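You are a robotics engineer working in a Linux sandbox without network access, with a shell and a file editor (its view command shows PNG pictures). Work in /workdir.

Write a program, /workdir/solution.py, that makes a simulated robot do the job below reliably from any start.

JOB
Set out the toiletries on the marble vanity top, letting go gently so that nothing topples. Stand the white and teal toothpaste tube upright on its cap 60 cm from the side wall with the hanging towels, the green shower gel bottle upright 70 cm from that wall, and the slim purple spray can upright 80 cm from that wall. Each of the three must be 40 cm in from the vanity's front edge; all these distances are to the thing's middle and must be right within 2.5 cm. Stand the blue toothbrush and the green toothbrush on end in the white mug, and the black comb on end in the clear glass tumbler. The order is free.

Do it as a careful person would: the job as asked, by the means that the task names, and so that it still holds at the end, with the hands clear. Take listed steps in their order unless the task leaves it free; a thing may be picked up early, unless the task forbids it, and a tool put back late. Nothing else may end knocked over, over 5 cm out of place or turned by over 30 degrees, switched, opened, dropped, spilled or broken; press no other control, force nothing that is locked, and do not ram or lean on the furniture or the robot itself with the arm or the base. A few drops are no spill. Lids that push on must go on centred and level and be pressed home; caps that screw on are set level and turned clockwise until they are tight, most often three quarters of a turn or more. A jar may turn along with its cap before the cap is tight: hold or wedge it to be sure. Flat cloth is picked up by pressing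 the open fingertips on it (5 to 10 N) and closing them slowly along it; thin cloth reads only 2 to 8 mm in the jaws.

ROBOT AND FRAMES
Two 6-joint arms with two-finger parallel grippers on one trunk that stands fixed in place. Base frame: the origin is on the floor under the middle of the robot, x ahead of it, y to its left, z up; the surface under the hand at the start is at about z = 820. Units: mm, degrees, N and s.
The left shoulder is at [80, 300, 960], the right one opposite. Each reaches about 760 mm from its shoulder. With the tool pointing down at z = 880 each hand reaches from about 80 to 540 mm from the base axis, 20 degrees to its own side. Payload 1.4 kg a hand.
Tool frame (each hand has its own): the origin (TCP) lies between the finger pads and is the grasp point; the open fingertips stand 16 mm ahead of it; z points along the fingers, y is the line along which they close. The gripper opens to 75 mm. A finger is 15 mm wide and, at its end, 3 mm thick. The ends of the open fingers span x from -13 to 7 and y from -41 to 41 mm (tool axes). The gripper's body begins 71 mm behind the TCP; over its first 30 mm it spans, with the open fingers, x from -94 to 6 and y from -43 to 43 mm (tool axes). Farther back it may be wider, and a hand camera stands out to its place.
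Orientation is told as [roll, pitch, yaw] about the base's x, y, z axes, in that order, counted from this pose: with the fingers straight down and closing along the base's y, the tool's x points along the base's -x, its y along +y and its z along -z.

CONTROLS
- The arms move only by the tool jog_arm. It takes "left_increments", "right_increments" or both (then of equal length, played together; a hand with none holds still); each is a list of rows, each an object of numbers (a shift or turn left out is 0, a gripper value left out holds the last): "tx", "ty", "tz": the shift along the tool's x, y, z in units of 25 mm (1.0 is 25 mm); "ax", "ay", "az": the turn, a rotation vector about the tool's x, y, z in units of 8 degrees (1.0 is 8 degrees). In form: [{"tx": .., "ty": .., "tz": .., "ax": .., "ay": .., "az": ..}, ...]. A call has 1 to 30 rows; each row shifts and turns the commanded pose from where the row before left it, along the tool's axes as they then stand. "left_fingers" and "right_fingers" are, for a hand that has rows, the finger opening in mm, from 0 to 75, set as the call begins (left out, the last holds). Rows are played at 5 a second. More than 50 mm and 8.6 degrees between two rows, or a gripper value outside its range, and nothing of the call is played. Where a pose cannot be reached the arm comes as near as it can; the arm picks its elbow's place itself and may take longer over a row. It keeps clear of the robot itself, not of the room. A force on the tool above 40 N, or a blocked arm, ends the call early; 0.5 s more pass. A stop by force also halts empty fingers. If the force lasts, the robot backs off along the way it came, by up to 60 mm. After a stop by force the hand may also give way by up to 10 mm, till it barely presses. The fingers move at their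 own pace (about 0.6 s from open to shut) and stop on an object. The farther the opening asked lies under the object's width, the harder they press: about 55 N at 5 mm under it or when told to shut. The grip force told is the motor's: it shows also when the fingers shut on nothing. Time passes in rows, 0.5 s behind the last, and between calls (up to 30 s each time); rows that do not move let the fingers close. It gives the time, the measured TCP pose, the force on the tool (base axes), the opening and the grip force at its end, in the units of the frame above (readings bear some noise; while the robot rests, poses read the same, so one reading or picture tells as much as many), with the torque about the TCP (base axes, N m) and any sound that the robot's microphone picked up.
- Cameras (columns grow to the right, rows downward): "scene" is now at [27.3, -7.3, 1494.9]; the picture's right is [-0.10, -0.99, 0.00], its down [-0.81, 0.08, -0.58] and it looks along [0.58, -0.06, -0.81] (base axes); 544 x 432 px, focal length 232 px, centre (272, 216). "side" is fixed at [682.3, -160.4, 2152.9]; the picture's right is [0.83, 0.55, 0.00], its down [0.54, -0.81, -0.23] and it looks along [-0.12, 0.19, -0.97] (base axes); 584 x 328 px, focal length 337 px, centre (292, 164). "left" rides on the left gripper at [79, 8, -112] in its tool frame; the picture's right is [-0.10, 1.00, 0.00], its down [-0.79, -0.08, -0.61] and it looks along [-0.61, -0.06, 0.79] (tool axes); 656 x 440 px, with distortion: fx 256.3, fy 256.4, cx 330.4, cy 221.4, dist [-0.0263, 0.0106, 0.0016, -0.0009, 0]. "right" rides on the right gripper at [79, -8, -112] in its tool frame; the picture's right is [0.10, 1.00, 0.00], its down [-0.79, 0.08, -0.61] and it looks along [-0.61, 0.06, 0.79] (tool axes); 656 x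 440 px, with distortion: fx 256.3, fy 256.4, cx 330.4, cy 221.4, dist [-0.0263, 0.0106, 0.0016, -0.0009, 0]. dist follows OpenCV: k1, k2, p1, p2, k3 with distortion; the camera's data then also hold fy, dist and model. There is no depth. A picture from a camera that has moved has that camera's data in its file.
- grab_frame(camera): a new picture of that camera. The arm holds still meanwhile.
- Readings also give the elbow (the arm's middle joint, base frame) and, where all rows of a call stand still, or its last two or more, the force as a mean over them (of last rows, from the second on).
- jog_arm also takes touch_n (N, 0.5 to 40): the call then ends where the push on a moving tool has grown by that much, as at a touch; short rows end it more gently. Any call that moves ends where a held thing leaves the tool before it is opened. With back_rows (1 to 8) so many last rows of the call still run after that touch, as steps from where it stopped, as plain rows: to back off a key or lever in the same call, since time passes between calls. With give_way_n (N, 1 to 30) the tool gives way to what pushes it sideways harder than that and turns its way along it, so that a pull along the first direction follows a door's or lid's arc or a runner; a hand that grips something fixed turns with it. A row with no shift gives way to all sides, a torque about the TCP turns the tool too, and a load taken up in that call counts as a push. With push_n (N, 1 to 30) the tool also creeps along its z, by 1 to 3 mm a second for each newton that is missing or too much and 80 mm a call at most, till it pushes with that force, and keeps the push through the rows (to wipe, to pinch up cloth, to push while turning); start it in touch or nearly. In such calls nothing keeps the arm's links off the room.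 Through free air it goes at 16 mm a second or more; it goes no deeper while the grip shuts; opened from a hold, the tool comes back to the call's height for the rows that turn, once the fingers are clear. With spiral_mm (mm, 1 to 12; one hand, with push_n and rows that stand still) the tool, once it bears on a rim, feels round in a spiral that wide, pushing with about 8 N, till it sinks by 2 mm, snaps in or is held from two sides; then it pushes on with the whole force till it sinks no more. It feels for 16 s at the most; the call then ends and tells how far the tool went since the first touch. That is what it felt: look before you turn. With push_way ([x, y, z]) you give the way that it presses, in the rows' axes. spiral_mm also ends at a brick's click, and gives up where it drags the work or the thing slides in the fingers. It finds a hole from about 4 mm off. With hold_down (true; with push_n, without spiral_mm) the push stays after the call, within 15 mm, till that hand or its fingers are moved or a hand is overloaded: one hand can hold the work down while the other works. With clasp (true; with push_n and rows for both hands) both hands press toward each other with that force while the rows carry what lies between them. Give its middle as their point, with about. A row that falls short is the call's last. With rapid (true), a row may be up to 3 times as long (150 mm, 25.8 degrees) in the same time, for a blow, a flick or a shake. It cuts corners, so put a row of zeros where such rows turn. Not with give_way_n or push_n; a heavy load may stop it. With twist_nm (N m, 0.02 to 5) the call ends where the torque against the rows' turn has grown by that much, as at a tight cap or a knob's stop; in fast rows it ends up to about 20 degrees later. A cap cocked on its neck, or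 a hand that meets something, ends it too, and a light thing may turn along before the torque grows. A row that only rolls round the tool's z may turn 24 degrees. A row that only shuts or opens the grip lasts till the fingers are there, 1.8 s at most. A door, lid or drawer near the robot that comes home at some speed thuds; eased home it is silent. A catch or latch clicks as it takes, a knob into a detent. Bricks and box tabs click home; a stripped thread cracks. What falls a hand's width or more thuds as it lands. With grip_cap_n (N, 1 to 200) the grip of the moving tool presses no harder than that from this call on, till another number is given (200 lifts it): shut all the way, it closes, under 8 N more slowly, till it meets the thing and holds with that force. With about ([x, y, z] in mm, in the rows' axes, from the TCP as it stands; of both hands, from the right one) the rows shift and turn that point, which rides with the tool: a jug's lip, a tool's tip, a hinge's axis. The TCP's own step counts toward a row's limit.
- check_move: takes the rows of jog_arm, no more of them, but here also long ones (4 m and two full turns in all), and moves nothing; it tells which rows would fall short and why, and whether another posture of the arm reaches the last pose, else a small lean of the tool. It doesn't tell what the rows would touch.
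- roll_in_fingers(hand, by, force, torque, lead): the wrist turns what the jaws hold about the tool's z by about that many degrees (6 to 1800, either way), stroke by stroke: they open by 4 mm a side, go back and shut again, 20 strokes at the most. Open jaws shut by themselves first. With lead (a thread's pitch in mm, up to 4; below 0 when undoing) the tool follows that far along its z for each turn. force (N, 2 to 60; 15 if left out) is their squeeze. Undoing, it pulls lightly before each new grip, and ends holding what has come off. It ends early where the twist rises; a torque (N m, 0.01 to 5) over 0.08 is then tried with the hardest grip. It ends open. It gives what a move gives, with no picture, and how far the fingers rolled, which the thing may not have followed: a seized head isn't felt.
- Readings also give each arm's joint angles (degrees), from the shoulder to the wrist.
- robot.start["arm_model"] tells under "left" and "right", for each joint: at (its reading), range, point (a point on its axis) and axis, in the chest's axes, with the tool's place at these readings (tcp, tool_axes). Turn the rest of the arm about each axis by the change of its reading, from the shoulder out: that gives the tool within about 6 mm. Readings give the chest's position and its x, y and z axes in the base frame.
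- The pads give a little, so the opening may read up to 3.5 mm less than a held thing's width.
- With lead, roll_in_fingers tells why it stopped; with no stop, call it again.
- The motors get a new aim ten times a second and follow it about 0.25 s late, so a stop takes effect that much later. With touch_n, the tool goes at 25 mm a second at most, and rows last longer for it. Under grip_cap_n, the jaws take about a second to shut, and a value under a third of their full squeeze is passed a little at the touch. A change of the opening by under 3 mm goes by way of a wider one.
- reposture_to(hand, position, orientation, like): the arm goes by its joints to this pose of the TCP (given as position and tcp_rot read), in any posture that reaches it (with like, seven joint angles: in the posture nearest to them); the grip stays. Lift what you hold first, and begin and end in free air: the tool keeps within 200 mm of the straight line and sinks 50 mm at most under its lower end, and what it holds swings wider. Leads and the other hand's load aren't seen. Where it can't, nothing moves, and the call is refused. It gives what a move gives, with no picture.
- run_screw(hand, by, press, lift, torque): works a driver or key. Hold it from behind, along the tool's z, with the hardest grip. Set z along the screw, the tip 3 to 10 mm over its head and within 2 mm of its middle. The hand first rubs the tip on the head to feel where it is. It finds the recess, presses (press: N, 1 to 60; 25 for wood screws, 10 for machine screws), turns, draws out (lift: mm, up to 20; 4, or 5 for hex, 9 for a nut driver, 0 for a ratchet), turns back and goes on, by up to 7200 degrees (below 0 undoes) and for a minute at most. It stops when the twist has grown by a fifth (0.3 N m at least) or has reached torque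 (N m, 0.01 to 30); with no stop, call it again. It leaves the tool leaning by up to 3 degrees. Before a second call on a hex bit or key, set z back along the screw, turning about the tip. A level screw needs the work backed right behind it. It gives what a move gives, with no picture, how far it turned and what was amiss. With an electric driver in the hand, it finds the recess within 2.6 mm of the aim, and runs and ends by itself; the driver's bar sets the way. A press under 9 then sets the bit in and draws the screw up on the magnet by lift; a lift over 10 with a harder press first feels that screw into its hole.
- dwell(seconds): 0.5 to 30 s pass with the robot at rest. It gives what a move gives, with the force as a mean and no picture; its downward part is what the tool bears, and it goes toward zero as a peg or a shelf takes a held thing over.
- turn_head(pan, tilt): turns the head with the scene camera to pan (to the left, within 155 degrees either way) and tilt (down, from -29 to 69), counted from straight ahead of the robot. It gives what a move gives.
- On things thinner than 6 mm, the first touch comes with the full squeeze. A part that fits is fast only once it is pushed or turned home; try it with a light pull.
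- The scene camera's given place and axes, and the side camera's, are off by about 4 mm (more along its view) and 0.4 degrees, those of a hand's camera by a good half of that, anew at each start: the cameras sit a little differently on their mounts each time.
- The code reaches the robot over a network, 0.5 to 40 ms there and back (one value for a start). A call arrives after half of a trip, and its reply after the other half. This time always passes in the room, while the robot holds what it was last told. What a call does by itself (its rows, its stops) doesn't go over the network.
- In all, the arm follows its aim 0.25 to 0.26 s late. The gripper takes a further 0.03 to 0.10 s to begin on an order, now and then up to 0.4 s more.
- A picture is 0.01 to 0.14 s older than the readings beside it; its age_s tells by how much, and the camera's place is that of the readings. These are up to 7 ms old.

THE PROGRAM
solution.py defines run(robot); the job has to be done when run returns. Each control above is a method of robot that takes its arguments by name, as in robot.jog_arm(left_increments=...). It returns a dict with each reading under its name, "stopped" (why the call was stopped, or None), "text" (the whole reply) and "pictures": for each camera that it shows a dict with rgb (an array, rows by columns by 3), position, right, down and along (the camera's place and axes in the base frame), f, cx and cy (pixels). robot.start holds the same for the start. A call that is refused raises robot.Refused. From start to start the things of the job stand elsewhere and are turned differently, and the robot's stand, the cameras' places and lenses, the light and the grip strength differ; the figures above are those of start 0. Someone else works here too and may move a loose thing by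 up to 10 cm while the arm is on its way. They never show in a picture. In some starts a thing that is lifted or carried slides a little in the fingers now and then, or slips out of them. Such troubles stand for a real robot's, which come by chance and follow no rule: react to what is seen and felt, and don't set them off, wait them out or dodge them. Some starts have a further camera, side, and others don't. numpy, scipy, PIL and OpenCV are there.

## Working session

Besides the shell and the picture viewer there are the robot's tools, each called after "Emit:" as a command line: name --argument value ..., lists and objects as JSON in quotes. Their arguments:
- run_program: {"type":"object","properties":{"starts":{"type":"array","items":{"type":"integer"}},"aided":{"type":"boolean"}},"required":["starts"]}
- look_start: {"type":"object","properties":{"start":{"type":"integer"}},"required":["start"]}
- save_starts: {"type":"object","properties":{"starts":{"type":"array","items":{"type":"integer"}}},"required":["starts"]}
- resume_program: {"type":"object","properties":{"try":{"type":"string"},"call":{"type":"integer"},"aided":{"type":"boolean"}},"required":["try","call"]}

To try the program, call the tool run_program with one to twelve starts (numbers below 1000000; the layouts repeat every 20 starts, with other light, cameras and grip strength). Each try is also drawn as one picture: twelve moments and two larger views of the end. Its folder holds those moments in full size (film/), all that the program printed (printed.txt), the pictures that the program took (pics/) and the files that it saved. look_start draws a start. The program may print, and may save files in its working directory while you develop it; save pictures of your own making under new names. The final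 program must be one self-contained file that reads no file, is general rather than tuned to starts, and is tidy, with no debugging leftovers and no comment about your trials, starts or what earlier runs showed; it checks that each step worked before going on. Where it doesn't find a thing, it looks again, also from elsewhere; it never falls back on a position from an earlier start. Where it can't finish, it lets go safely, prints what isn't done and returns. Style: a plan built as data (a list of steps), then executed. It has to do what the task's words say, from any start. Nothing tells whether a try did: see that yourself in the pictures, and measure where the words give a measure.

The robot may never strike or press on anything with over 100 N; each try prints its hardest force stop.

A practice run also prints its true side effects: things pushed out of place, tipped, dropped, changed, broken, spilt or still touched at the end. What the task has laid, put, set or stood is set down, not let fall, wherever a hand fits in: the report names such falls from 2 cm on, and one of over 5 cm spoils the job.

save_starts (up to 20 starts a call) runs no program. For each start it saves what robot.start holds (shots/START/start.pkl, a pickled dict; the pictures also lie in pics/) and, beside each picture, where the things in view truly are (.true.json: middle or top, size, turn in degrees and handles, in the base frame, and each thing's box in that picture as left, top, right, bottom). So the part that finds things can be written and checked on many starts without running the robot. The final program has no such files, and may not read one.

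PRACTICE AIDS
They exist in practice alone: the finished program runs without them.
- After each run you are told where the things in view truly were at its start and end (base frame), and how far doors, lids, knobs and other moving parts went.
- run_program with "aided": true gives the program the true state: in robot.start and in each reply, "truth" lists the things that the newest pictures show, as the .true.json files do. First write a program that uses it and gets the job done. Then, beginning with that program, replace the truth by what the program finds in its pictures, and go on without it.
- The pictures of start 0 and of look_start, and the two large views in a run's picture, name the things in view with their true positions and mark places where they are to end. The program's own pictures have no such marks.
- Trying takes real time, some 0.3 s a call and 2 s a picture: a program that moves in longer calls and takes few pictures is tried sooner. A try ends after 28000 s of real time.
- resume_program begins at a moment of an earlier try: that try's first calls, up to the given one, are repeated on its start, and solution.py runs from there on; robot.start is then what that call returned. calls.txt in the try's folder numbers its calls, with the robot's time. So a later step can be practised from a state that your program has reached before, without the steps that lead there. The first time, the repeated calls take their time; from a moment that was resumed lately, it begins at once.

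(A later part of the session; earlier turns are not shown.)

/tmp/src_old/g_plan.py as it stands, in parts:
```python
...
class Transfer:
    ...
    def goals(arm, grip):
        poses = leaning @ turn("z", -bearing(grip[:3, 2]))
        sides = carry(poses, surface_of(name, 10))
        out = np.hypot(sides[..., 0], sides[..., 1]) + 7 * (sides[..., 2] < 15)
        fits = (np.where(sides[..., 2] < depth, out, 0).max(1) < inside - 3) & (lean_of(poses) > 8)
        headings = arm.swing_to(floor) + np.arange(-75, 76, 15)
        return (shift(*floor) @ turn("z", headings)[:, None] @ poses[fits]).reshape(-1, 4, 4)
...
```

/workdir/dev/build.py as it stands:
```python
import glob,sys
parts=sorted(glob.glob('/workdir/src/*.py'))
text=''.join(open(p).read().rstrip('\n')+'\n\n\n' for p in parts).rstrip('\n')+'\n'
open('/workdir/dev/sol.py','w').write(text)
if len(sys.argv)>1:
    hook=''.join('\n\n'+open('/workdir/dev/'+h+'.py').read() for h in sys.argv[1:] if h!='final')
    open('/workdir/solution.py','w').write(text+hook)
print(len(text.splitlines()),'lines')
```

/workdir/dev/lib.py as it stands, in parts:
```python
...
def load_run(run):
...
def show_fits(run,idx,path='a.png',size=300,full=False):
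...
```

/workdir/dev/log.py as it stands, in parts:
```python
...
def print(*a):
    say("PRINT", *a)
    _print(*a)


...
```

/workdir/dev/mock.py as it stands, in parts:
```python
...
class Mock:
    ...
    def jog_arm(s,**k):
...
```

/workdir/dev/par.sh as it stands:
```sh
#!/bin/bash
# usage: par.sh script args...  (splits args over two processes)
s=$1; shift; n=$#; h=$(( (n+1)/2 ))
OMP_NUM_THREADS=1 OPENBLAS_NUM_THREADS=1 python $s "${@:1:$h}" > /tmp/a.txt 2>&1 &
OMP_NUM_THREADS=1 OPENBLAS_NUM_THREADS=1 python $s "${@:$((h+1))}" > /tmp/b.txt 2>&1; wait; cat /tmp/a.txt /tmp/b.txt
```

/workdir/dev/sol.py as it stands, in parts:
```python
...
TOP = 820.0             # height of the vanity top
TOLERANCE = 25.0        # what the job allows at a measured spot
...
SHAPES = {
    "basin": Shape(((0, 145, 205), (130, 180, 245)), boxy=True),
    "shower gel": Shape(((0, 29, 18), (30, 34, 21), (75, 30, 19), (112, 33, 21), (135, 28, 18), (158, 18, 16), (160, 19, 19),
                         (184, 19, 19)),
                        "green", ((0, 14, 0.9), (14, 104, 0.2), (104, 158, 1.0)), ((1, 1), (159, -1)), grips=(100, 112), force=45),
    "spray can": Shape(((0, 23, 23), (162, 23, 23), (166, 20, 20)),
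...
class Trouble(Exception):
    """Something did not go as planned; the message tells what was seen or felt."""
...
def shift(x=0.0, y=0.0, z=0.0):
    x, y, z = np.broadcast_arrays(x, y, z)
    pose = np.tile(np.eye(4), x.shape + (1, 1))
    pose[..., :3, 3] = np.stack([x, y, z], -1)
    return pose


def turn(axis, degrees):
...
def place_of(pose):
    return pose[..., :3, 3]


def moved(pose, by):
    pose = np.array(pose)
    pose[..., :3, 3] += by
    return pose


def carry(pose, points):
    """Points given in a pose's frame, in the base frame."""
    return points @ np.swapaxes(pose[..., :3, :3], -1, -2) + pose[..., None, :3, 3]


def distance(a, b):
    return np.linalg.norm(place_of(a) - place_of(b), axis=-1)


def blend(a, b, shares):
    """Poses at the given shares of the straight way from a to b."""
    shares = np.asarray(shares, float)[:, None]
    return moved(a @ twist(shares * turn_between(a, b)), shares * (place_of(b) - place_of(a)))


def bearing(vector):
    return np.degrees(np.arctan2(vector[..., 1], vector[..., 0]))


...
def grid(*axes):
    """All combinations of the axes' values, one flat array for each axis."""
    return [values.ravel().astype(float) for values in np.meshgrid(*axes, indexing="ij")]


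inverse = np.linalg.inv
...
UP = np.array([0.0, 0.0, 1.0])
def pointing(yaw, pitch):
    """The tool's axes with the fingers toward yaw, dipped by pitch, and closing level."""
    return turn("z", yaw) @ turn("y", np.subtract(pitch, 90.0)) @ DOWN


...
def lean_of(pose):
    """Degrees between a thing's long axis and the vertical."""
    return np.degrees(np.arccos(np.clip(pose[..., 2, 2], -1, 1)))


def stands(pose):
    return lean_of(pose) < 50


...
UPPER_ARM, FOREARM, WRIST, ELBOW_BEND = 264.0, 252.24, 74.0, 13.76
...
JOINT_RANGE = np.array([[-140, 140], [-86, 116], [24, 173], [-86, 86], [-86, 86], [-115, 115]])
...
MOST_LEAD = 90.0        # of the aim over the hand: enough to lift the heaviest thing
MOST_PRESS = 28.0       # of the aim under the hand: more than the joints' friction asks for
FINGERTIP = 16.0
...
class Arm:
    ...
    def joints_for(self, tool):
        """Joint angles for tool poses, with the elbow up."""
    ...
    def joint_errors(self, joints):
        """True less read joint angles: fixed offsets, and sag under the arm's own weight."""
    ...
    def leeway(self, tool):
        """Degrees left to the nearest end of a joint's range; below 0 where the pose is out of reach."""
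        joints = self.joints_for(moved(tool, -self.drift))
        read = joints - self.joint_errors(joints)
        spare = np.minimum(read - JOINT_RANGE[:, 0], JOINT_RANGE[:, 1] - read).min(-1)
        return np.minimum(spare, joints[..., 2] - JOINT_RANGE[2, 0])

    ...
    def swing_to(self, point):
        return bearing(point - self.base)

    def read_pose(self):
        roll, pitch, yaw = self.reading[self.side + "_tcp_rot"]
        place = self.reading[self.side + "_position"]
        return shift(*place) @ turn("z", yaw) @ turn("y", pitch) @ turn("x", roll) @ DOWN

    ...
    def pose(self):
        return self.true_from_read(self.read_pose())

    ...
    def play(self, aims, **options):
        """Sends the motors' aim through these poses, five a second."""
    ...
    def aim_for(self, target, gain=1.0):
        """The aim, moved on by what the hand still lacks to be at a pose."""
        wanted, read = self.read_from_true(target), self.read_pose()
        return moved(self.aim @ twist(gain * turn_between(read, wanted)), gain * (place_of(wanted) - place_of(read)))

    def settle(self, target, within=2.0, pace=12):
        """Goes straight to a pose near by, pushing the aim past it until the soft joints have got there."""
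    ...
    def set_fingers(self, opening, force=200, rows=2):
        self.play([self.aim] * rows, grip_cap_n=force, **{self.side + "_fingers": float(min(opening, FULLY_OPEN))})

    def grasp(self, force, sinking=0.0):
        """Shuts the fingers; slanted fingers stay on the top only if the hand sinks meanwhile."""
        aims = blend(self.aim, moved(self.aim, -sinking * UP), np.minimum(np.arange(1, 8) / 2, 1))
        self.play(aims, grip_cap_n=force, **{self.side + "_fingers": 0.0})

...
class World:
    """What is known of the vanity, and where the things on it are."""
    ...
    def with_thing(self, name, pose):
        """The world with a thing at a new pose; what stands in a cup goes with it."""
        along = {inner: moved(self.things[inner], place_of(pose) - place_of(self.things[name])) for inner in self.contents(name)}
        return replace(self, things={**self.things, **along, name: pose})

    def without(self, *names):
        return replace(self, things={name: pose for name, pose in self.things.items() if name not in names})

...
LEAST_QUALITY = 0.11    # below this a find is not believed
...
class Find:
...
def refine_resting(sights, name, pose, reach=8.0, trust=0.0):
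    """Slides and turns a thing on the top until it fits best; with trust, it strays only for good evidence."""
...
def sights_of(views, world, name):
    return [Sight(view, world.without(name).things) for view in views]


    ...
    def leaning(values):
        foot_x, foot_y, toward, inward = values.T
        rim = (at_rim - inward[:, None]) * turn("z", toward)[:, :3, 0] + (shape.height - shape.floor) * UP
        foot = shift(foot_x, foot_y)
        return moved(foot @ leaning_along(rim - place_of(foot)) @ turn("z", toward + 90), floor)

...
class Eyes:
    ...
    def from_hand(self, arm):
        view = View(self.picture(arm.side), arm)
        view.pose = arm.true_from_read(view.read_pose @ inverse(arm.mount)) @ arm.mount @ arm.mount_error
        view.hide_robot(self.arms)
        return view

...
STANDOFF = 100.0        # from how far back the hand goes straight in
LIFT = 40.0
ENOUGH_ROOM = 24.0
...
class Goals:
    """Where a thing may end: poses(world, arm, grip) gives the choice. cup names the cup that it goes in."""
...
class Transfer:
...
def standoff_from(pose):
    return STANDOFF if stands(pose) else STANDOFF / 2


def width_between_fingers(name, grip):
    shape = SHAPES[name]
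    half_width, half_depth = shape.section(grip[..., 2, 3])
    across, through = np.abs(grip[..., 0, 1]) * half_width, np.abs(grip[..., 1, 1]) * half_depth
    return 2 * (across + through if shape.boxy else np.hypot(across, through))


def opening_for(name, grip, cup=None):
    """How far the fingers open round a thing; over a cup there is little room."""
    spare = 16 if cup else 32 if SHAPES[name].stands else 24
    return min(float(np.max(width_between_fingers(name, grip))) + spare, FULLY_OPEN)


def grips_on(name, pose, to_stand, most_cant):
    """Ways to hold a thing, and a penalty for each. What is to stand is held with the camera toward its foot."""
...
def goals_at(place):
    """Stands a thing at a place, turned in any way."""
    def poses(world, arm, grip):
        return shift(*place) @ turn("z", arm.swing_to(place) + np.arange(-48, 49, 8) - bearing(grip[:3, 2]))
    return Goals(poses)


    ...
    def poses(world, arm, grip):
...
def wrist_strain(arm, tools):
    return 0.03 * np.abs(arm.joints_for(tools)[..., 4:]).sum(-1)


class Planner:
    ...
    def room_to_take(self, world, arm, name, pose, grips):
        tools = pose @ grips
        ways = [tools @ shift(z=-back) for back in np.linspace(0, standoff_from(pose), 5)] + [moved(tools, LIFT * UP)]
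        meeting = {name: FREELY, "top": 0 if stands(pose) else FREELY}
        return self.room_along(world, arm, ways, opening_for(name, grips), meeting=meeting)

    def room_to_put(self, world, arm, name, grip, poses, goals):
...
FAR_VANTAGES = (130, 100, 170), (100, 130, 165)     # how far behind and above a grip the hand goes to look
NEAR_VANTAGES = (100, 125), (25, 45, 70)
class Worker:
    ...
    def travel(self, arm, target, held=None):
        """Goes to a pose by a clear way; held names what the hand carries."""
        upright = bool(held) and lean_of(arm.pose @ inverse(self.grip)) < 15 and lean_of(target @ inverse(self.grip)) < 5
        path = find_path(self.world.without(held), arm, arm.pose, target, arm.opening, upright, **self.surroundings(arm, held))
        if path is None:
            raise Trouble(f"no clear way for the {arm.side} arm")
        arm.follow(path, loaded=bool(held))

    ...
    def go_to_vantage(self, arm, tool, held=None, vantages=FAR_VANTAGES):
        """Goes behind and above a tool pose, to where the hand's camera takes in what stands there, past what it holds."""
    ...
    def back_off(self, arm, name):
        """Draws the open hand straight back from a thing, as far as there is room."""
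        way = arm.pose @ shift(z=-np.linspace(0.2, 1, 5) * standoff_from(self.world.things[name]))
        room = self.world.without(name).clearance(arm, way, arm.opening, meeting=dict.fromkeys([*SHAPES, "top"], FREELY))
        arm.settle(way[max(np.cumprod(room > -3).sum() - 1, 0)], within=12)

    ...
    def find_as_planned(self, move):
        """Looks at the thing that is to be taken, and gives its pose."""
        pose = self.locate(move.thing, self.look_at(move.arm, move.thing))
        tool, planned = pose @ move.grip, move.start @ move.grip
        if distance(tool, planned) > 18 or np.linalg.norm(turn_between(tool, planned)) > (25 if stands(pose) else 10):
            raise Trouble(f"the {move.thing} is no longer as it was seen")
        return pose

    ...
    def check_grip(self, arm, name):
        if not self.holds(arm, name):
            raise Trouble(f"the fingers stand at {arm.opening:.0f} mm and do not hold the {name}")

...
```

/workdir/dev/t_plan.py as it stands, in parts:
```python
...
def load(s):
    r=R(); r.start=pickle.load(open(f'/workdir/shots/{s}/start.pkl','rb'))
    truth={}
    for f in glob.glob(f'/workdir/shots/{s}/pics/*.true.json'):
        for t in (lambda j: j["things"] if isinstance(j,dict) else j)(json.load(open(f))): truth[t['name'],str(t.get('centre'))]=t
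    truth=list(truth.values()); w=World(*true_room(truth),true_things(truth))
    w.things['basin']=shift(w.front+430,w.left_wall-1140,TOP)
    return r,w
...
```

View /workdir/pics/a.png

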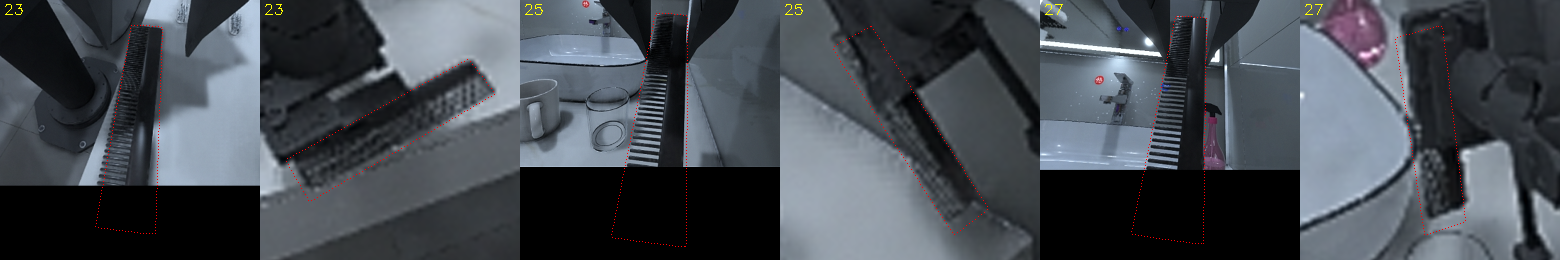

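```bash
cd /workdir/dev; cat t_line.py; python t_line.py 014_start62 comb | cut -c1-300 | head; sed -n '580,597p' ../runs/014_start62/calls.txt | tr '\n' ';'; grep -A5 "^#58[12] " ../runs/014_start62/jogs.txt | cut -c1-150 | head -7
```

```text
from lib import *
S,arms,d=load_run(sys.argv[1]); last={}
for k,s in enumerate(S):
    out=[]
    for t in s['truth']:
        n=t['name']
        if n in TRUE_NAMES and (len(sys.argv)<3 or any(a in n for a in sys.argv[2:])) and n!='toothbrush':
            c=np.array(t['centre']); 
            if n not in last or np.linalg.norm(c-last[n])>4: out.append('%s %s y%d t%d'%(n[:7],c.astype(int),t['yaw'],t.get('tilt',0))); last[n]=c
    if out and k>14: print(k,'%.0fs #%d'%(s['t'],s['n']),s['arm'],' | '.join(out))
97 831s #602 None comb [ 468 -133  822] y71 t0
118 996s #679 right comb [ 431 -366 1015] y-174 t68
120 1006s #686 right comb [ 560 -232 1037] y11 t105
122 1040s #722 right comb [ 553 -231  906] y5 t123
580 803.2 s dwell;581 803.2 s grab_frame;582 806.5 s jog_arm;583 807.2 s jog_arm;584 807.9 s jog_arm;585 808.7 s jog_arm;586 809.4 s jog_arm;587 810.1 s jog_arm;588 810.9 s jog_arm;589 811.6 s jog_arm;590 812.3 s jog_arm;591 813.0 s jog_arm;592 813.8 s jog_arm;593 814.5 s jog_arm;594 815.2 s jog_arm;595 820.2 s jog_arm;596 821.6 s jog_arm;597 823.5 s jog_arm;#582 r rows 6 read 455,-54,857 rot 0,-8,78 q 34,49,0,62,63,84,-44 F -1,-1,2 gap 64.0 lag 3,-2,7 aimq 34,50,62,62,6,-45
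#583 r rows 1 read 453,-55,850 rot 0,-8,78 q 34,49,0,63,62,84,-44 F 0,0,2 gap 64.0 lag 3,-2,4 aimq 34,50,63,62,6,-44
#584 r rows 1 read 452,-56,851 rot 0,-8,78 q 34,49,0,63,62,84,-44 F -3,-2,0 gap 64.0 lag 1,-3,1 aimq 34,49,63,62,6,-44
#585 r rows 1 read 452,-55,854 rot 0,-8,78 q 34,49,0,62,63,84,-44 F -5,-5,-2 gap 64.0 lag 1,-3,1 aimq 34,49,62,63,6,-44
#586 r rows 1 read 453,-54,854 rot 0,-8,78 q 34,49,0,62,63,84,-44 F -1,-2,1 gap 64.0 lag 1,-2,5 aimq 34,50,63,62,6,-44
#587 r rows 1 read 455,-53,852 rot 0,-8,78 q 34,49,0,63,62,84,-44 F 2,2,2 gap 64.0 lag 3,-1,7 aimq 34,50,64,61,6,-44
```

```bash
cd /workdir; cat > dev/exp1.py <<'EOF'
def run(robot):
    np.set_printoptions(precision=1, suppress=True, linewidth=200)
    r = robot.grab_frame(camera="right")
    print([(t["name"], t["centre"]) for t in r["truth"] if t["name"] == "comb"])
    robot.start = dict(robot.start, pictures={"right": r["pictures"]["right"]})
    for g in (56, 48, 40, 30):
        r = robot.jog_arm(right_increments=[{}] * 3, right_fingers=g, grip_cap_n=25)
        print(r["t"], r["right_position"], r["right_finger_gap"], r["right_gripper_force"], r["right_wrist_force"])
        r = robot.grab_frame(camera="right")
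        print([(t["name"], t["centre"], t["yaw"], t.get("tilt")) for t in r["truth"] if t["name"] == "comb"])
EOF
python dev/build.py exp1
```

```text
1823 lines
```

Emit:
resume_program --try "014_start62" --call 594 --aided true

```text
start 62: the program ran to its end; ended at 820 s after 9 calls; force stops 0; side effects: comb is still touched; picture: runs/016_start62/film.png
truly, at the start (base frame, mm): shower gel bottle middle [664.0, 374.0, 908.0], turned 0.0 degrees; vanity top top [880.0, 480.0, 820.0], turned -90.0 degrees; hair spray can middle [642.0, 201.0, 897.0], turned -147.0 degrees; toothpaste tube middle [482.0, 431.0, 902.0], turned 28.0 degrees; toothbrush middle [533.0, 162.0, 828.0], turned -59.0 degrees; mug middle [613.0, 8.0, 867.0], turned 4.0 degrees; toothbrush middle [450.0, 159.0, 828.0], turned -90.0 degrees; comb middle [443.0, -77.0, 822.0], turned 74.0 degrees; tumbler middle [577.0, -228.0, 866.0], turned -43.0 degrees; right vanity drawer middle [516.0, -278.0, 732.0], slid to 0.0 (shut 0.0, open 300.0); left vanity drawer middle [518.0, 710.0, 733.0], slid to 0.0 (shut 0.0, open 220.0); full flush button middle [-44.0, 837.0, 705.0], slid to -0.0 (shut 0.0, open 6.0); door lever middle [125.0, -619.0, 972.0], turned to -0.0 degrees (shut 0.0, open 35.0); half flush button middle [-66.0, 837.0, 705.0], slid to -0.0 (shut 0.0, open 6.0); nail brush middle [700.0, 589.0, 837.0], turned -90.0 degrees
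truly, at the end (base frame, mm): shower gel bottle middle [803.0, 251.0, 908.0], turned 1.0 degrees; vanity top top [880.0, 480.0, 820.0], turned -90.0 degrees; hair spray can middle [537.0, -124.0, 897.0], turned 179.0 degrees; toothpaste tube middle [801.0, 354.0, 902.0], turned 8.0 degrees; toothbrush middle [533.0, 162.0, 828.0], turned -59.0 degrees; mug middle [613.0, 8.0, 867.0], turned 4.0 degrees; toothbrush middle [450.0, 159.0, 828.0], turned -90.0 degrees; comb middle [445.0, -126.0, 822.0], turned 74.0 degrees; tumbler middle [577.0, -228.0, 866.0], turned -43.0 degrees; lid middle [537.0, -124.0, 964.0], turned 179.0 degrees; right vanity drawer middle [516.0, -278.0, 732.0], slid to 0.0 (shut 0.0, open 300.0); middle vanity drawer middle [517.0, 260.0, 733.0], slid to 0.0 (shut 0.0, open 300.0)
truly, parts that move: right vanity drawer slides from 0 (shut) to 300 (open) mm: 0 at the start, 0 to 0 on the way, 0 at the end; left vanity drawer slides from 0 (shut) to 220 (open) mm: 0 at the start, 0 to 0 on the way, 0 at the end; full flush button slides from 0 (shut) to 6 (open) mm: -0 at the start, -0 to -0 on the way, -0 at the end; door lever turns from 0 (shut) to 35 (open) degrees: -0 at the start, -0 to -0 on the way, -0 at the end; half flush button slides from 0 (shut) to 6 (open) mm: -0 at the start, -0 to -0 on the way, -0 at the end; shower gel bottle flip lid turns from 0 (shut) to 150 (open) degrees: -0 at the start, -0 to -0 on the way, -0 at the end; middle vanity drawer slides from 0 (shut) to 300 (open) mm: 0 at the start, 0 to 0 on the way, 0 at the end
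[('comb', [447.0, -129.0, 822.0])]
816.1 [455.9, -54.0, 838.5] 55.5 0.0 [-5.1, -3.3, 7.1]
[('comb', [447.0, -128.0, 822.0], 75.0, 0)]
817.5 [458.7, -54.2, 838.6] 48.2 0.1 [0.1, 0.4, 6.6]
[('comb', [446.0, -127.0, 822.0], 75.0, 0)]
818.9 [461.3, -54.6, 838.8] 40.2 0.1 [-0.3, -0.8, 6.1]
[('comb', [445.0, -126.0, 822.0], 75.0, 0)]
820.4 [461.0, -53.8, 839.1] 30.3 3.2 [-2.4, -2.1, 6.5]
[('comb', [445.0, -126.0, 822.0], 74.0, 0)]
```

```bash
cd /workdir/dev; cat > t_moves.py <<'EOF'
import pickle,glob,sys,numpy as np
N=("toothpaste tube","shower gel bottle","hair spray can","comb","mug","tumbler","nail brush","toothbrush")
for f in sorted(glob.glob('/workdir/runs/*/log.pkl')):
    if len(sys.argv)>1 and not any(a in f for a in sys.argv[1:]): continue
    S=pickle.load(open(f,'rb'))['shots']; first={}; told=set(); out=[]
    for k,s in enumerate(S):
        for t in s['truth']:
            n=t['name']
            if n not in N or 'centre' not in t: continue
            c=np.array(t['centre'],float)
            if n=='toothbrush':
                if k<6:
                    if not any(np.linalg.norm(c-v[0])<3 for kk,v in first.items() if kk.startswith('tb')): first['tb%d'%len(first)]=[c,k]
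                    continue
                cand=[kk for kk in first if kk.startswith('tb')]
                if not cand or c[2]>835: continue
                n=min(cand,key=lambda kk:np.linalg.norm(first[kk][0]-c))
            if n not in first: first[n]=[c,k]
            d=np.linalg.norm(c-first[n][0])
            if d<3 and n not in told: first[n][1]=k
            elif n not in told:
                told.add(n); j=first[n][1]
                if abs(c[2]-first[n][0][2])<3 and d<115 and s['n']-S[j]['n']<40:
                    near=lambda s:min(np.linalg.norm(p[:3,3]-first[n][0]) for p,_ in s['tools'])
                    out.append('%s by %s #%d(%d mm)-#%d(%d mm)'%(n[:8],(c-first[n][0])[:2].astype(int),S[j]['n'],near(S[j]),s['n'],near(s)))
    if out: print(f.split('/')[3],' | '.join(out))
EOF
python t_moves.py
```

```text
Traceback (most recent call last):
  File "/workdir/dev/t_moves.py", line 5, in <module>
    S=pickle.load(open(f,'rb'))['shots']; first={}; told=set(); out=[]
      ~~~~~~~~~~~~~~~~~~~~~~~~~^^^^^^^^^
TypeError: tuple indices must be integers or slices, not str
```

```bash
cd /workdir/dev; sed -i "s/    S=pickle.load(open(f,'rb'))\['shots'\]; first/    S=pickle.load(open(f,'rb'))\n    if not isinstance(S,dict) or not S['shots'] or 'n' not in S['shots'][0]: continue\n    S=S['shots']; first/" t_moves.py; python t_moves.py
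```

```text
006_start20 shower g by [57 49] #56(107 mm)-#67(81 mm)
008_start20 tb5 by [-2 83] #481(396 mm)-#486(61 mm)
009_start55 tb3 by [5 4] #439(61 mm)-#459(367 mm)
010_start42 shower g by [-58  35] #61(102 mm)-#95(204 mm) | hair spr by [-31 -24] #585(106 mm)-#608(231 mm)
010_start50 mug by [-8 -7] #373(206 mm)-#402(265 mm)
010_start57 tb3 by [43 10] #434(63 mm)-#452(401 mm)
014_start62 shower g by [-55  27] #60(110 mm)-#95(204 mm) | toothpas by [ 3 -3] #111(104 mm)-#142(164 mm) | comb by [ 25 -56] #581(69 mm)-#602(419 mm)
014_start63 shower g by [12  4] #108(108 mm)-#139(194 mm)
```

```bash
cd /workdir/runs; head -14 006_start20/log.txt | cut -c1-170; sed -n 50,68p 006_start20/calls.txt | awk '{printf "%s:%s:%s ",$1,$2,$4}'; echo; grep -n -B1 -A4 "#48[0-9]" 008_start20/log.txt | cut -c1-150 | head -14; sed -n 479,487p 008_start20/calls.txt | awk '{printf "%s:%s:%s ",$1,$2,$4}'; grep "MOVE" 008_start20/log.txt | cut -c1-60 | tr '\n' ';'
```

```text
  35.1 room error [ 3.9 12.  -3.9] [(array([-1.2, -0.1, -0.1, -1.7,  3.4, -0.4]), np.float64(0.047)), (array([ 0.7, -0.1, -0.1, -1.2, -1.7,  3.7]), np.float64(0.079))]
  35.1 MOVE call 28 toothpaste tube left merit 36 [597. 241. 932.] -16/8 -> [803.9 362.  932. ] 4/8 None
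  41.1    fingers [49.] 48.9
  43.9    look toothpaste tube [597.  241.  902.5] [([597.0, 241.0, 902.0], 164.0, 0, [820.0, 985.0])]
  52.3    fingers [ 0 18] 18.0
  59.2    inhand toothpaste tube [797.5 358.9 919.8] lean 3 [([797.0, 358.0, 920.0], -176.0, 3, [836.0, 1004.0])] 18.0
  66.7    feel True [805.3 363.2 929.9] lag [-2.8 -2.1 -2.9]
  68.9    fingers [24. 18.] 24.2
  70.6    fingers [50.] 49.7
  73.3    look toothpaste tube [805.2 363.2 902.7] [([806.0, 363.0, 902.0], -175.0, 0, [820.0, 985.0])]
  73.3 MOVE call 52 shower gel left merit 33 [736. 210. 935.] 0/8 -> [803.9 262.  935. ] -2/8 None
  76.7    fingers [73.] 72.9
  79.4    look shower gel [736. 210. 912.] [([736.0, 210.0, 908.0], 0.0, 0, [820.0, 995.0])]
  90.1    fingers [ 0 30] 41.0
50:70.6:jog_arm 51:73.3:jog_arm 52:73.4:grab_frame 53:76.7:jog_arm 54:78.7:jog_arm 55:79.4:jog_arm 56:79.4:grab_frame 57:81.2:jog_arm 58:82.5:jog_arm 59:84.6:jog_arm 60:85.3:jog_arm 61:86.1:jog_arm 62:86.8:jog_arm 63:90.1:jog_arm 64:91.0:jog_arm 65:93.2:jog_arm 66:94.9:jog_arm 67:95.0:grab_frame 68:96.6:jog_arm 
62- 598 #472    lower True miss 2,0,-9 0,-1,0 lag 3,-1,12
63: 608 #481    cup[31] comb v2 err -8,-1,2 a4 q56 s1.0
64: 608 #481 MOVE green toothbrush left 19/31 449,8,836 0/82 -> 590,-79,939 -47/8 mug
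65: 635 #486    near[32] green v1 NONE None
66- 640 #491    near[33] green v3 NONE None
67- 640 #491 PRINT Trouble with the green toothbrush: the green toothbrush does not show where it should be.
68- 656 #505    cup[34] comb v5 err -5,6,6 a10 q48 s4.0
69- 656 #505    doubtful {'tumbler': 0.23, 'green toothbrush': -0.07}
479:607.1:turn_head 480:608.4:dwell 481:608.4:grab_frame 482:629.0:jog_arm 483:630.2:jog_arm 484:634.0:jog_arm 485:635.4:dwell 486:635.4:grab_frame 487:637.3:turn_head   59 #47 MOVE toothpaste tube left 23/37 599,240,932 -18/8 -; 135 #83 MOVE shower gel left 23/37 739,211,935 10/8 -> 802,; 148 #91 MOVE shower gel left 23/38 780,218,935 6/8 -> 802,2; 241 #182 MOVE shower gel left 18/31 758,206,935 6/8 -> 802,; 316 #246 MOVE shower gel left 18/31 767,207,935 6/8 -> 802,; 393 #310 MOVE shower gel left 21/34 772,208,935 2/8 -> 802,; 458 #361 MOVE shower gel left 24/38 590,185,935 -10/8 -> 80; 526 #419 MOVE comb right 20/33 455,-176,836 -4/90 -> 585,-3; 608 #481 MOVE green toothbrush left 19/31 449,8,836 0/82 ->; 697 #535 MOVE green toothbrush left 20/32 449,89,836 101/90; 812 #616 MOVE blue toothbrush left 15/27 517,72,836 0/77 ->; 878 #658 MOVE blue toothbrush left 17/22 470,5,836 0/77 -> ;
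```

```bash
cd /workdir; cat > dev/ed.py <<'EOF'
class Ed:
    def __init__(s,name):
        import glob
        s.p=glob.glob(f'/workdir/src/{name}*.py')[0]; s.s=open(s.p).read()
    def rep(s,a,b):
        assert s.s.count(a)==1,(s.s.count(a),a)
        s.s=s.s.replace(a,b); open(s.p,'w').write(s.s); return s
    def between(s,a,b,new):
        i=s.s.index(a); j=s.s.index(b,i) if b else len(s.s)
        s.s=s.s[:i]+new+s.s[j:]; open(s.p,'w').write(s.s); return s
EOF
cd dev; python - <<'EOF'
from ed import Ed
e=Ed('a_')
e.rep('force: float = 25.0 ','force: float = 45.0 ').rep('grips=(100, 112), force=45)','grips=(100, 112))').rep('grips=(90, 102, 112), force=45)','grips=(90, 102, 112))').rep('grips=(85, 100, 112)),','grips=(85, 100, 112), force=25),')
e=Ed('b_')
e.between('    def leeway','    def sees','''    def leeway(self, tool):
        """Degrees left to the nearest end of a joint's range, or mm to the arm's full stretch; below 0 if out of reach."""
        joints = self.joints_for(moved(tool, -self.drift))
        read = joints - self.joint_errors(joints)
        spare = np.minimum(read - JOINT_RANGE[:, 0], JOINT_RANGE[:, 1] - read)
        spare[..., 2] = np.minimum(JOINT_RANGE[2, 1] - read[..., 2], span_at(JOINT_RANGE[2, 0] + 3) - span_at(read[..., 2]))
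        return np.where(joints[..., 2] > ELBOW_BEND + 1, spare.min(-1), -10)

''')
e.rep('''def both_fingers(''','''def span_at(bend):
    """From shoulder to wrist, at an angle of the elbow."""
    return (UPPER_ARM + FOREARM) * np.cos(np.radians(np.maximum(bend - ELBOW_BEND, 0)) / 2)


def both_fingers(''')
e.rep('''        allowed = np.clip(joints, JOINT_RANGE[:, 0] + 0.3, JOINT_RANGE[:, 1] - 0.3)
''','''        drawn_in = joints + np.outer(np.maximum(JOINT_RANGE[2, 0] - joints[:, 2], 0), (0, -0.49, 1, -0.51, 0, 0))
        allowed = np.clip(drawn_in, *JOINT_RANGE.T)
''').rep('[[-140, 140], [-86, 116], [24, 173], [-86, 86], [-86, 86], [-115, 115]]','[[-140, 140], [-86, 116], [24, 173], [-86, 86], [-86, 86], [-115, 115]]')
e.between('    def lower','    def set_fingers','''    def creep(self, target, rise):
        """Takes the aim one short step up or down, steering the hand onto the vertical through a pose."""
        self.play([moved(self.aim_for(moved(target, (self.pose[2, 3] - target[2, 3]) * UP), 0.4), rise * UP)])

    def lift(self, height):
        """Rises in short steps, as the joints yield a long way before they take up a load."""
        start = self.pose
        while self.pose[2, 3] < start[2, 3] + height - 6:
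            if distance(self.aim, self.read_pose()) > MOST_LEAD:
                raise Trouble(f"the {self.side} hand does not rise")
            self.creep(start, 11)

    def lower(self, target, beyond):
        """Sinks to a pose and up to so far beyond it, till the hand no longer follows; tells whether it met something."""
        heights = [self.pose[2, 3]]
        while heights[-1] > target[2, 3] - beyond:
            above = heights[-1] - target[2, 3]
            self.creep(target, -7 if above > 25 else -4)
            heights.append(self.pose[2, 3])
            patience = 8 if heights[0] - heights[-1] < 3 else 5 if above > -2 else 3    # joints stick for a while
            stuck = len(heights) > patience and heights[-1 - patience] - heights[-1] < 2.2
            if stuck or self.read_pose()[2, 3] - self.aim[2, 3] > MOST_PRESS:
                return True
        return False

    def relax(self, press=0.0):
        """Takes the aim back to where the hand is, or to so many mm below, so that it leans on nothing."""
        self.play(blend(self.aim, moved(self.read_pose(), -press * UP), (0.5, 1)))

''')
e=Ed('g_')
e.rep('''    """Where a thing may end: poses(world, arm, grip) gives the choice. cup names the cup that it goes in."""
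    poses: object''','''    """Where a thing may end: choice(world, arm, grip) gives poses, and a penalty for each. cup names the cup that it goes in."""
    choice: object''')
e.rep('''        height, dip, heading = grid(shape.grips, (8, 14, 22, 32), np.arange(0, 360, 7.5))
        grips = shift(z=height) @ pointing(heading, dip) @ shift(z=3)
''','''        height, dip, heading, short = grid(shape.grips, (8, 14, 22, 32), np.arange(0, 360, 7.5), (0, 8))
        grips = shift(z=height) @ pointing(heading, dip) @ shift(z=3 - short)
''').rep('''        fits = (askew <= 15) & (width_between_fingers(name, grips) < 55)
        return grips[fits], (0.35 * askew + 8 * by_edges)[fits]''','''        fits = (askew <= 15) & (width_between_fingers(name, grips) < 55) & ((short == 0) | (dip == 8))
        return grips[fits], (0.35 * askew + 8 * by_edges + 0.6 * short)[fits]''')
e.between('def goals_at','def goals_in','''def goals_at(place):
    """Stands a thing at a place, turned in any way, or a little short of it where the arm is at full stretch."""
    def choice(world, arm, grip):
        aside, short = grid(np.arange(-48, 49, 8), (0, 5, 10))
        outward = shift(*place) @ turn("z", arm.swing_to(place))
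        return outward @ shift(-short) @ turn("z", aside - bearing(grip[:3, 2])), 1.2 * short
    return Goals(choice)


def goals_as(pose):
    return Goals(lambda world, arm, grip: (pose[None], np.zeros(1)), upright=bool(stands(pose)))


''')
e.rep('''    def poses(world, arm, grip):
        feet''','''    def choice(world, arm, grip):
        feet''').rep('''        return (shift(*floor) @ turn("z", headings)[:, None] @ leaning[fits]).reshape(-1, 4, 4)
    return Goals(poses, cup)''','''        poses = (shift(*floor) @ turn("z", headings)[:, None] @ leaning[fits]).reshape(-1, 4, 4)
        return poses, 0.2 * distance(poses, shift(*floor))
    return Goals(choice, cup)''')
e.between('        poses = goals.poses(world.without(name)','    def transfer','''        poses, penalty = goals.choice(world.without(name), arm, grip)
        room = self.room_to_put(world, arm, name, grip, poses, goals) if len(poses) else np.zeros(0)
        if not (room >= self.least_room).any():
            return None
        merit = np.where(room < self.least_room, -np.inf, np.minimum(room, ENOUGH_ROOM) - penalty - wrist_strain(arm, poses @ grip))
        return poses[merit.argmax()], merit.max()

''')
e.rep('@ turn("x", 180)]','@ turn("y", 180)]')
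e.rep('''            kinds, enough = set(), len(found) + 3
''','''            kinds, enough = set(), len(found) + (3 if goals.cup else 7)
''').rep('''kind = (round(grips[i, 2, 3], -1), round(grips[i, 2, 2], 2), grips[i, 2, 0] > 0)''','''kind = (round(grips[i, 2, 3] / 4), round(grips[i, 2, 2], 2), grips[i, 2, 0] > 0, round(np.hypot(*grips[i, :2, 3]) / 4.5 + 0.6))''')
EOF
sed -n '/def take/,/def holds/p' ../src/h_work.py
```

```text
    def take(self, move):
        """Looks at a thing on the way to it, grasps it and lifts it."""
        arm, name, opening = move.arm, move.thing, opening_for(move.thing, move.grip)
        self.world = self.world.with_thing(name, move.start)
        arm.set_fingers(opening)
        if stands(move.start):
            for vantages in (FAR_VANTAGES, NEAR_VANTAGES):
                self.go_to_vantage(arm, move.start @ move.grip, vantages=vantages)
                pose = self.find_as_planned(move)
            tool = moved(move.start @ move.grip, place_of(pose) - place_of(move.start))
            self.travel(arm, tool @ shift(z=-STANDOFF))
            for back, within in ((STANDOFF, 6), (60, 3), (0, 2)):
                arm.settle(tool @ shift(z=-back), within)
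            arm.grasp(SHAPES[name].force)
        else:
            before = move.start @ move.grip @ shift(z=-standoff_from(move.start))
            self.travel(arm, before)
            arm.settle(before, within=6)
            pose = self.find_as_planned(move)
            tool = pose @ move.grip
            slant = abs(tool[2, 1]) * opening / 2
            arm.settle(moved(tool, (12 + slant) * UP))
            arm.lower(tool, 14 if tool[2, 3] < TOP + FINGERTIP + 3 else 0)
            arm.grasp(SHAPES[name].force, slant)
        grip = inverse(pose) @ arm.pose
        self.grip = grip @ shift(y=(inverse(grip) @ shift(z=grip[2, 3]))[1, 3])
        self.check_grip(arm, name)
        arm.settle(moved(arm.pose, LIFT * UP), within=6, pace=8)
        self.check_grip(arm, name)

    def holds(self, arm, name):
```

```bash
cd /workdir/dev; python - <<'EOF'
from ed import Ed
e=Ed('g_')
e.rep('"""Ways to hold a thing, and a penalty for each. What is to stand is held with the camera toward its foot."""','"""Ways to hold a thing, with a penalty and a kind for each. What is to stand is held with the camera toward its foot."""')
e.rep('''        return grips[fits], (0.35 * askew + 8 * by_edges + 0.6 * short)[fits]''','''        return grips[fits], (0.35 * askew + 8 * by_edges + 0.6 * short)[fits], np.column_stack([height, dip, short])[fits]''')
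e.rep('''FINGERTIP, 0)), penalty''','''FINGERTIP, 0)), penalty, np.column_stack([height, dip, roll])''')
e.between('            grips, penalty = grips_on','                    if best := self.best_goal','''            grips, penalty, kinds = grips_on(name, start, goals.upright, 12 if goals.upright and not self.bold else 24)
            room = self.room_to_take(world, arm, name, start, grips)
            ease = np.minimum(room, ENOUGH_ROOM) - penalty - wrist_strain(arm, start @ grips)
            tried, enough = set(), len(found) + (3 if goals.cup else 7)
            for i in np.argsort(-ease):
                if room[i] >= self.least_room and tuple(kinds[i]) not in tried and len(found) < enough and len(tried) < 16:
                    tried.add(tuple(kinds[i]))
''')
e=Ed('h_')
e.between('    def take(self, move)','    def holds','''    def check_unmoved(self, arm, name, tool):
        """A last look from right before a thing, which tells no more than whether it is still between the fingers."""
        pose = self.world.things[name]
        find = refine_resting(sights_of([self.eyes.from_hand(arm)], self.world, name), name, pose, trust=0.03)
        if find.quality < 1.5 * LEAST_QUALITY or abs((inverse(tool) @ find.pose @ inverse(pose) @ tool)[1, 3]) > 10:
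            raise Trouble(f"the {name} is no longer before the fingers")

    def grasp_standing(self, move):
        arm, name = move.arm, move.thing
        for vantages in (FAR_VANTAGES, NEAR_VANTAGES):
            self.go_to_vantage(arm, move.start @ move.grip, vantages=vantages)
            pose = self.find_as_planned(move)
        tool = moved(move.start @ move.grip, place_of(pose) - place_of(move.start))
        self.travel(arm, tool @ shift(z=-STANDOFF))
        arm.settle(tool @ shift(z=-STANDOFF), within=6)
        arm.settle(tool @ shift(z=-58), within=3)
        self.check_unmoved(arm, name, tool)
        arm.settle(tool)
        arm.grasp(SHAPES[name].force)

    def grasp_lying(self, move):
        arm, name = move.arm, move.thing
        before = move.start @ move.grip @ shift(z=-standoff_from(move.start))
        self.travel(arm, before)
        arm.settle(before, within=6)
        tool = self.find_as_planned(move) @ move.grip
        slant = abs(tool[2, 1]) * arm.opening / 2
        arm.settle(moved(tool, (12 + slant) * UP))
        self.check_unmoved(arm, name, tool)
        if arm.lower(tool, 14 if tool[2, 3] < TOP + FINGERTIP + 3 else 0):
            arm.relax(press=9)
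        arm.grasp(SHAPES[name].force, slant)

    def take(self, move):
        """Looks at a thing on the way to it, grasps it and lifts it."""
        arm, name = move.arm, move.thing
        self.world = self.world.with_thing(name, move.start)
        arm.set_fingers(opening_for(name, move.grip))
        (self.grasp_standing if stands(move.start) else self.grasp_lying)(move)
        grip = inverse(self.world.things[name]) @ arm.pose
        self.grip = grip @ shift(y=(inverse(grip) @ shift(z=grip[2, 3]))[1, 3])
        self.check_grip(arm, name)
        arm.lift(LIFT)
        self.check_grip(arm, name)

''')
e.rep('''            arm.settle(moved(goal, goals.height_to_clear * UP) @ self.grip, within=6)
''','''            arm.lift(goals.height_to_clear + (goal @ self.grip)[2, 3] - arm.pose[2, 3])
''')
e.rep('''            self.grip = None
            arm.set_fingers(opening_for(name, move.grip))
            self.back_off(arm, name)
''','''            self.grip = None
            arm.set_fingers(opening_for(name, move.grip))
        if distance(arm.pose, self.world.things[name] @ move.grip) < STANDOFF:
            self.back_off(arm, name)
''')
e.rep('''                self.travel(arm, arm.rest)
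''','''                self.travel(arm, arm.rest)
''')
e.rep('''.max() < TOLERANCE / 2''','''.max() < 0.68 * TOLERANCE''')
EOF
python build.py; cat > t_low.py <<'EOF'
from lib import *
# quality of the single low hand view at the true pose, and when the thing is really elsewhere
for run in sys.argv[1:]:
    S,arms,d=load_run(run); out=[]; rng=np.random.default_rng(0)
    for i,f in enumerate(d['fits']):
        if f['kind']!='near' or not SHAPES[f['name']].grips or f['pose'] is None: continue
        v=S[f['views'][0]]['view']; n=f['name']
        if not v.arm: continue
        tool=v.pose@inverse(v.arm.mount); w=World(**f['world']); p=f['guess']
        if stands(p) and lean_of(tool)>125 or np.linalg.norm(place_of(tool)-carry(p,100*UP[None])[0])>125: continue
        tool=tool@shift(z=100 if stands(p) else 50); s=sights_of([v],w,n); r=[]
        for dx,dy in((0,0),(0,15),(0,-30),(0,60),(-30,0),(-60,0)):
            u=tool[:3,1]*(1,1,0); g=moved(p,dy*u+dx*np.cross(u,UP)); fd=refine_resting(s,n,g,trust=.03)
            r.append('%d/%d'%(100*fd.quality,(inverse(tool)@fd.pose@inverse(g)@tool)[1,3]))
        out.append(n[:3]+' '+' '.join(r))
    print(run,' | '.join(out),flush=True)
EOF
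./par.sh t_low.py 010_start42 010_start56 010_start50 009_start55
```

```text
1857 lines
010_start42 sho 72/0 73/-16 -13/3 -14/2 72/-2 17/-5 | too 50/-2 51/-16 -9/3 -7/12 51/-3 49/-2 | too 61/0 80/-15 -8/5 -13/-5 51/-2 51/-4 | too 51/0 52/-15 -10/5 -14/-3 52/-1 48/-2 | com 96/4 96/-9 98/34 14/20 98/5 59/5 | gre 88/-2 87/-17 88/27 -17/0 86/-2 12/-9 | blu 100/-3 99/-17 6/12 -1/18 99/-1 46/-3 | too 59/-2 54/-16 -12/5 -16/0 53/-2 30/-12 | too 77/4 77/-10 17/15 -8/0 51/3 15/4 | too 67/-2 67/-17 14/7 -24/0 41/-1 37/0 | spr 89/0 89/-14 89/30 0/14 89/0 12/-2
010_start56 spr 76/0 75/-14 -19/-2 -1/3 76/0 8/-2 | too 55/-2 55/-17 0/-3 13/3 52/-2 22/0 | sho 81/-1 81/-16 81/28 -13/1 81/-1 18/3 | com 73/-4 73/-19 59/27 -13/-1 52/-4 46/-4 | com 70/-1 69/-16 70/28 -14/0 52/0 48/0 | com 68/0 68/-14 29/17 -15/1 51/0 47/0 | com 67/0 68/-14 68/30 -15/1 50/1 49/1 | com 67/0 67/-14 67/30 -15/0 53/0 52/1 | com 66/0 67/-14 30/16 -15/0 52/0 53/0 | com 67/0 66/-14 67/30 -15/0 52/0 50/0 | com 68/0 68/-14 30/16 -15/0 52/0 45/0 | com 68/0 68/-15 69/29 -15/0 53/0 47/0 | com 69/0 69/-14 30/16 -14/0 52/0 48/0 | com 68/0 68/-15 68/29 -15/0 52/0 50/0 | com 69/0 69/-14 69/30 -15/0 53/0 49/0 | com 69/0 69/-15 68/29 -15/0 53/0 49/0 | com 69/0 69/-15 65/29 -14/0 53/0 50/0 | com 69/0 69/-15 69/29 -14/0 54/0 51/0 | com 69/0 69/-15 68/29 -15/0 53/0 50/0 | com 69/0 68/-14 29/17 -15/0 53/0 49/1 | com 68/0 69/-16 34/21 -15/0 50/0 50/0 | com 73/0 71/-15 30/16 -15/0 54/0 50/0 | com 71/0 71/-15 30/17 -16/0 54/0 49/0 | com 70/0 70/-15 30/17 -15/0 54/0 49/0 | com 71/0 71/-15 30/17 -15/0 55/0 49/0 | com 70/0 69/-14 29/17 -15/0 53/0 48/0 | com 69/0 69/-15 30/17 -15/0 54/0 48/1 | com 69/0 69/-14 68/29 -15/0 54/0 50/1 | com 70/0 71/-14 30/17 -15/0 54/0 51/0 | com 71/0 70/-14 63/30 -15/0 55/0 51/0 | com 71/0 71/-15 70/30 -15/0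 55/0 51/0 | com 70/0 69/-15 70/29 -15/-1 55/0 54/0 | com 69/0 69/-14 69/29 -15/0 54/0 54/0 | com 69/0 69/-14 30/17 -15/0 56/0 52/0 | com 69/0 69/-15 68/29 -15/0 55/0 50/0 | com 67/0 70/-15 30/17 -15/0 56/0 51/0 | com 69/0 68/-15 58/30 -14/-1 55/0 50/0 | com 68/0 68/-15 31/17 -15/0 54/0 50/0 | com 69/0 69/-14 69/30 -15/0 55/0 51/0 | com 68/0 68/-15 30/16 -15/0 54/0 50/0
010_start50 too 76/0 76/-14 -4/7 0/4 41/3 26/5 | spr 84/0 84/-14 84/30 -6/7 84/0 19/-3 | sho 75/0 76/-14 -20/0 -16/0 76/2 13/7 | com 86/8 86/-6 -20/-1 17/4 86/8 47/8 | gre 89/-4 89/-19 0/-25 -7/4 89/-4 12/7 | blu 100/0 100/-15 -2/14 -15/0 100/0 51/0
009_start55 sho 80/3 80/-11 -31/4 -14/1 80/3 27/-2 | too 74/-1 74/-15 73/28 1/5 55/-1 12/0 | spr 75/1 74/-13 74/32 -11/5 71/2 17/-2 | com 50/8 50/-5 50/39 20/-3 28/8 23/7 | gre 90/-4 90/-19 -5/1 -21/-7 90/-4 13/-2 | blu 106/2 106/-12 4/15 -15/0 103/1 66/2 | blu 99/-3 99/-18 -13/0 -22/1 99/-3 6/5 | blu 99/-3 99/-18 -12/-1 -22/0 98/-3 6/6 | blu 97/1 97/-13 -12/-1 -17/0 39/1 -7/-5 | blu 99/0 99/-15 0/13 -26/1 99/0 26/-1
```

```bash
cd /workdir; for s in 62 63 66 76; do grep -A1 "^PATH" runs/014_start$s/jogs.txt | grep "^#" | python -c "
import sys,re,numpy as np
v=[np.linalg.norm(eval(re.search(r'lag (\S+)',l).group(1))) for l in sys.stdin if 'lag' in l and float(re.search(r'gap (\S+)',l).group(1))>55]
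print(len(v),np.percentile(v,[50,75,90,100]).round())"; done; grep -B2 -A12 "MOVE shower gel" runs/014_start76/log.txt | head -9 | cut -c1-140; cd dev; python - <<'EOF'
from ed import Ed
Ed('h_').rep('1.5 * LEAST_QUALITY','2 * LEAST_QUALITY')
EOF
python -c "
from lib import *
show_fits('014_start63',[29],size=300)"
```

```text
43 [4. 5. 7. 9.]
39 [14. 20. 24. 27.]
15 [ 4.  6.  9. 10.]
16 [ 4.  7.  8. 13.]
 199 #134    lower True miss 1,0,-3 0,-1,0 lag -1,-2,-1 F -11,0,0
 212 #144    near[7] tooth v2 err 2,-4,0 y1 q73 s1.0 d4
 212 #144 MOVE shower gel left 23/36 676,425,932 -6/8 -> 802,254,932 4/8 None
 221 #151    near[8] showe v2 err -3,2,0 y-7 q82 s1.8 d4
 228 #157    near[9] showe v2 err -6,-1,0 y-7 q68 s1.3 d3
 240 #163    grasp 41.7 z932
 264 #184    lower True miss 1,0,-1 0,-1,0 lag -3,0,-8 F -9,0,-1
 277 #195    near[10] showe v2 err -3,-4,0 y-7 q81 s1.2 d4
 277 #195 MOVE comb left 18/28 419,33,836 -90/82 -> 598,-150,945 -10/6 tumbler
```

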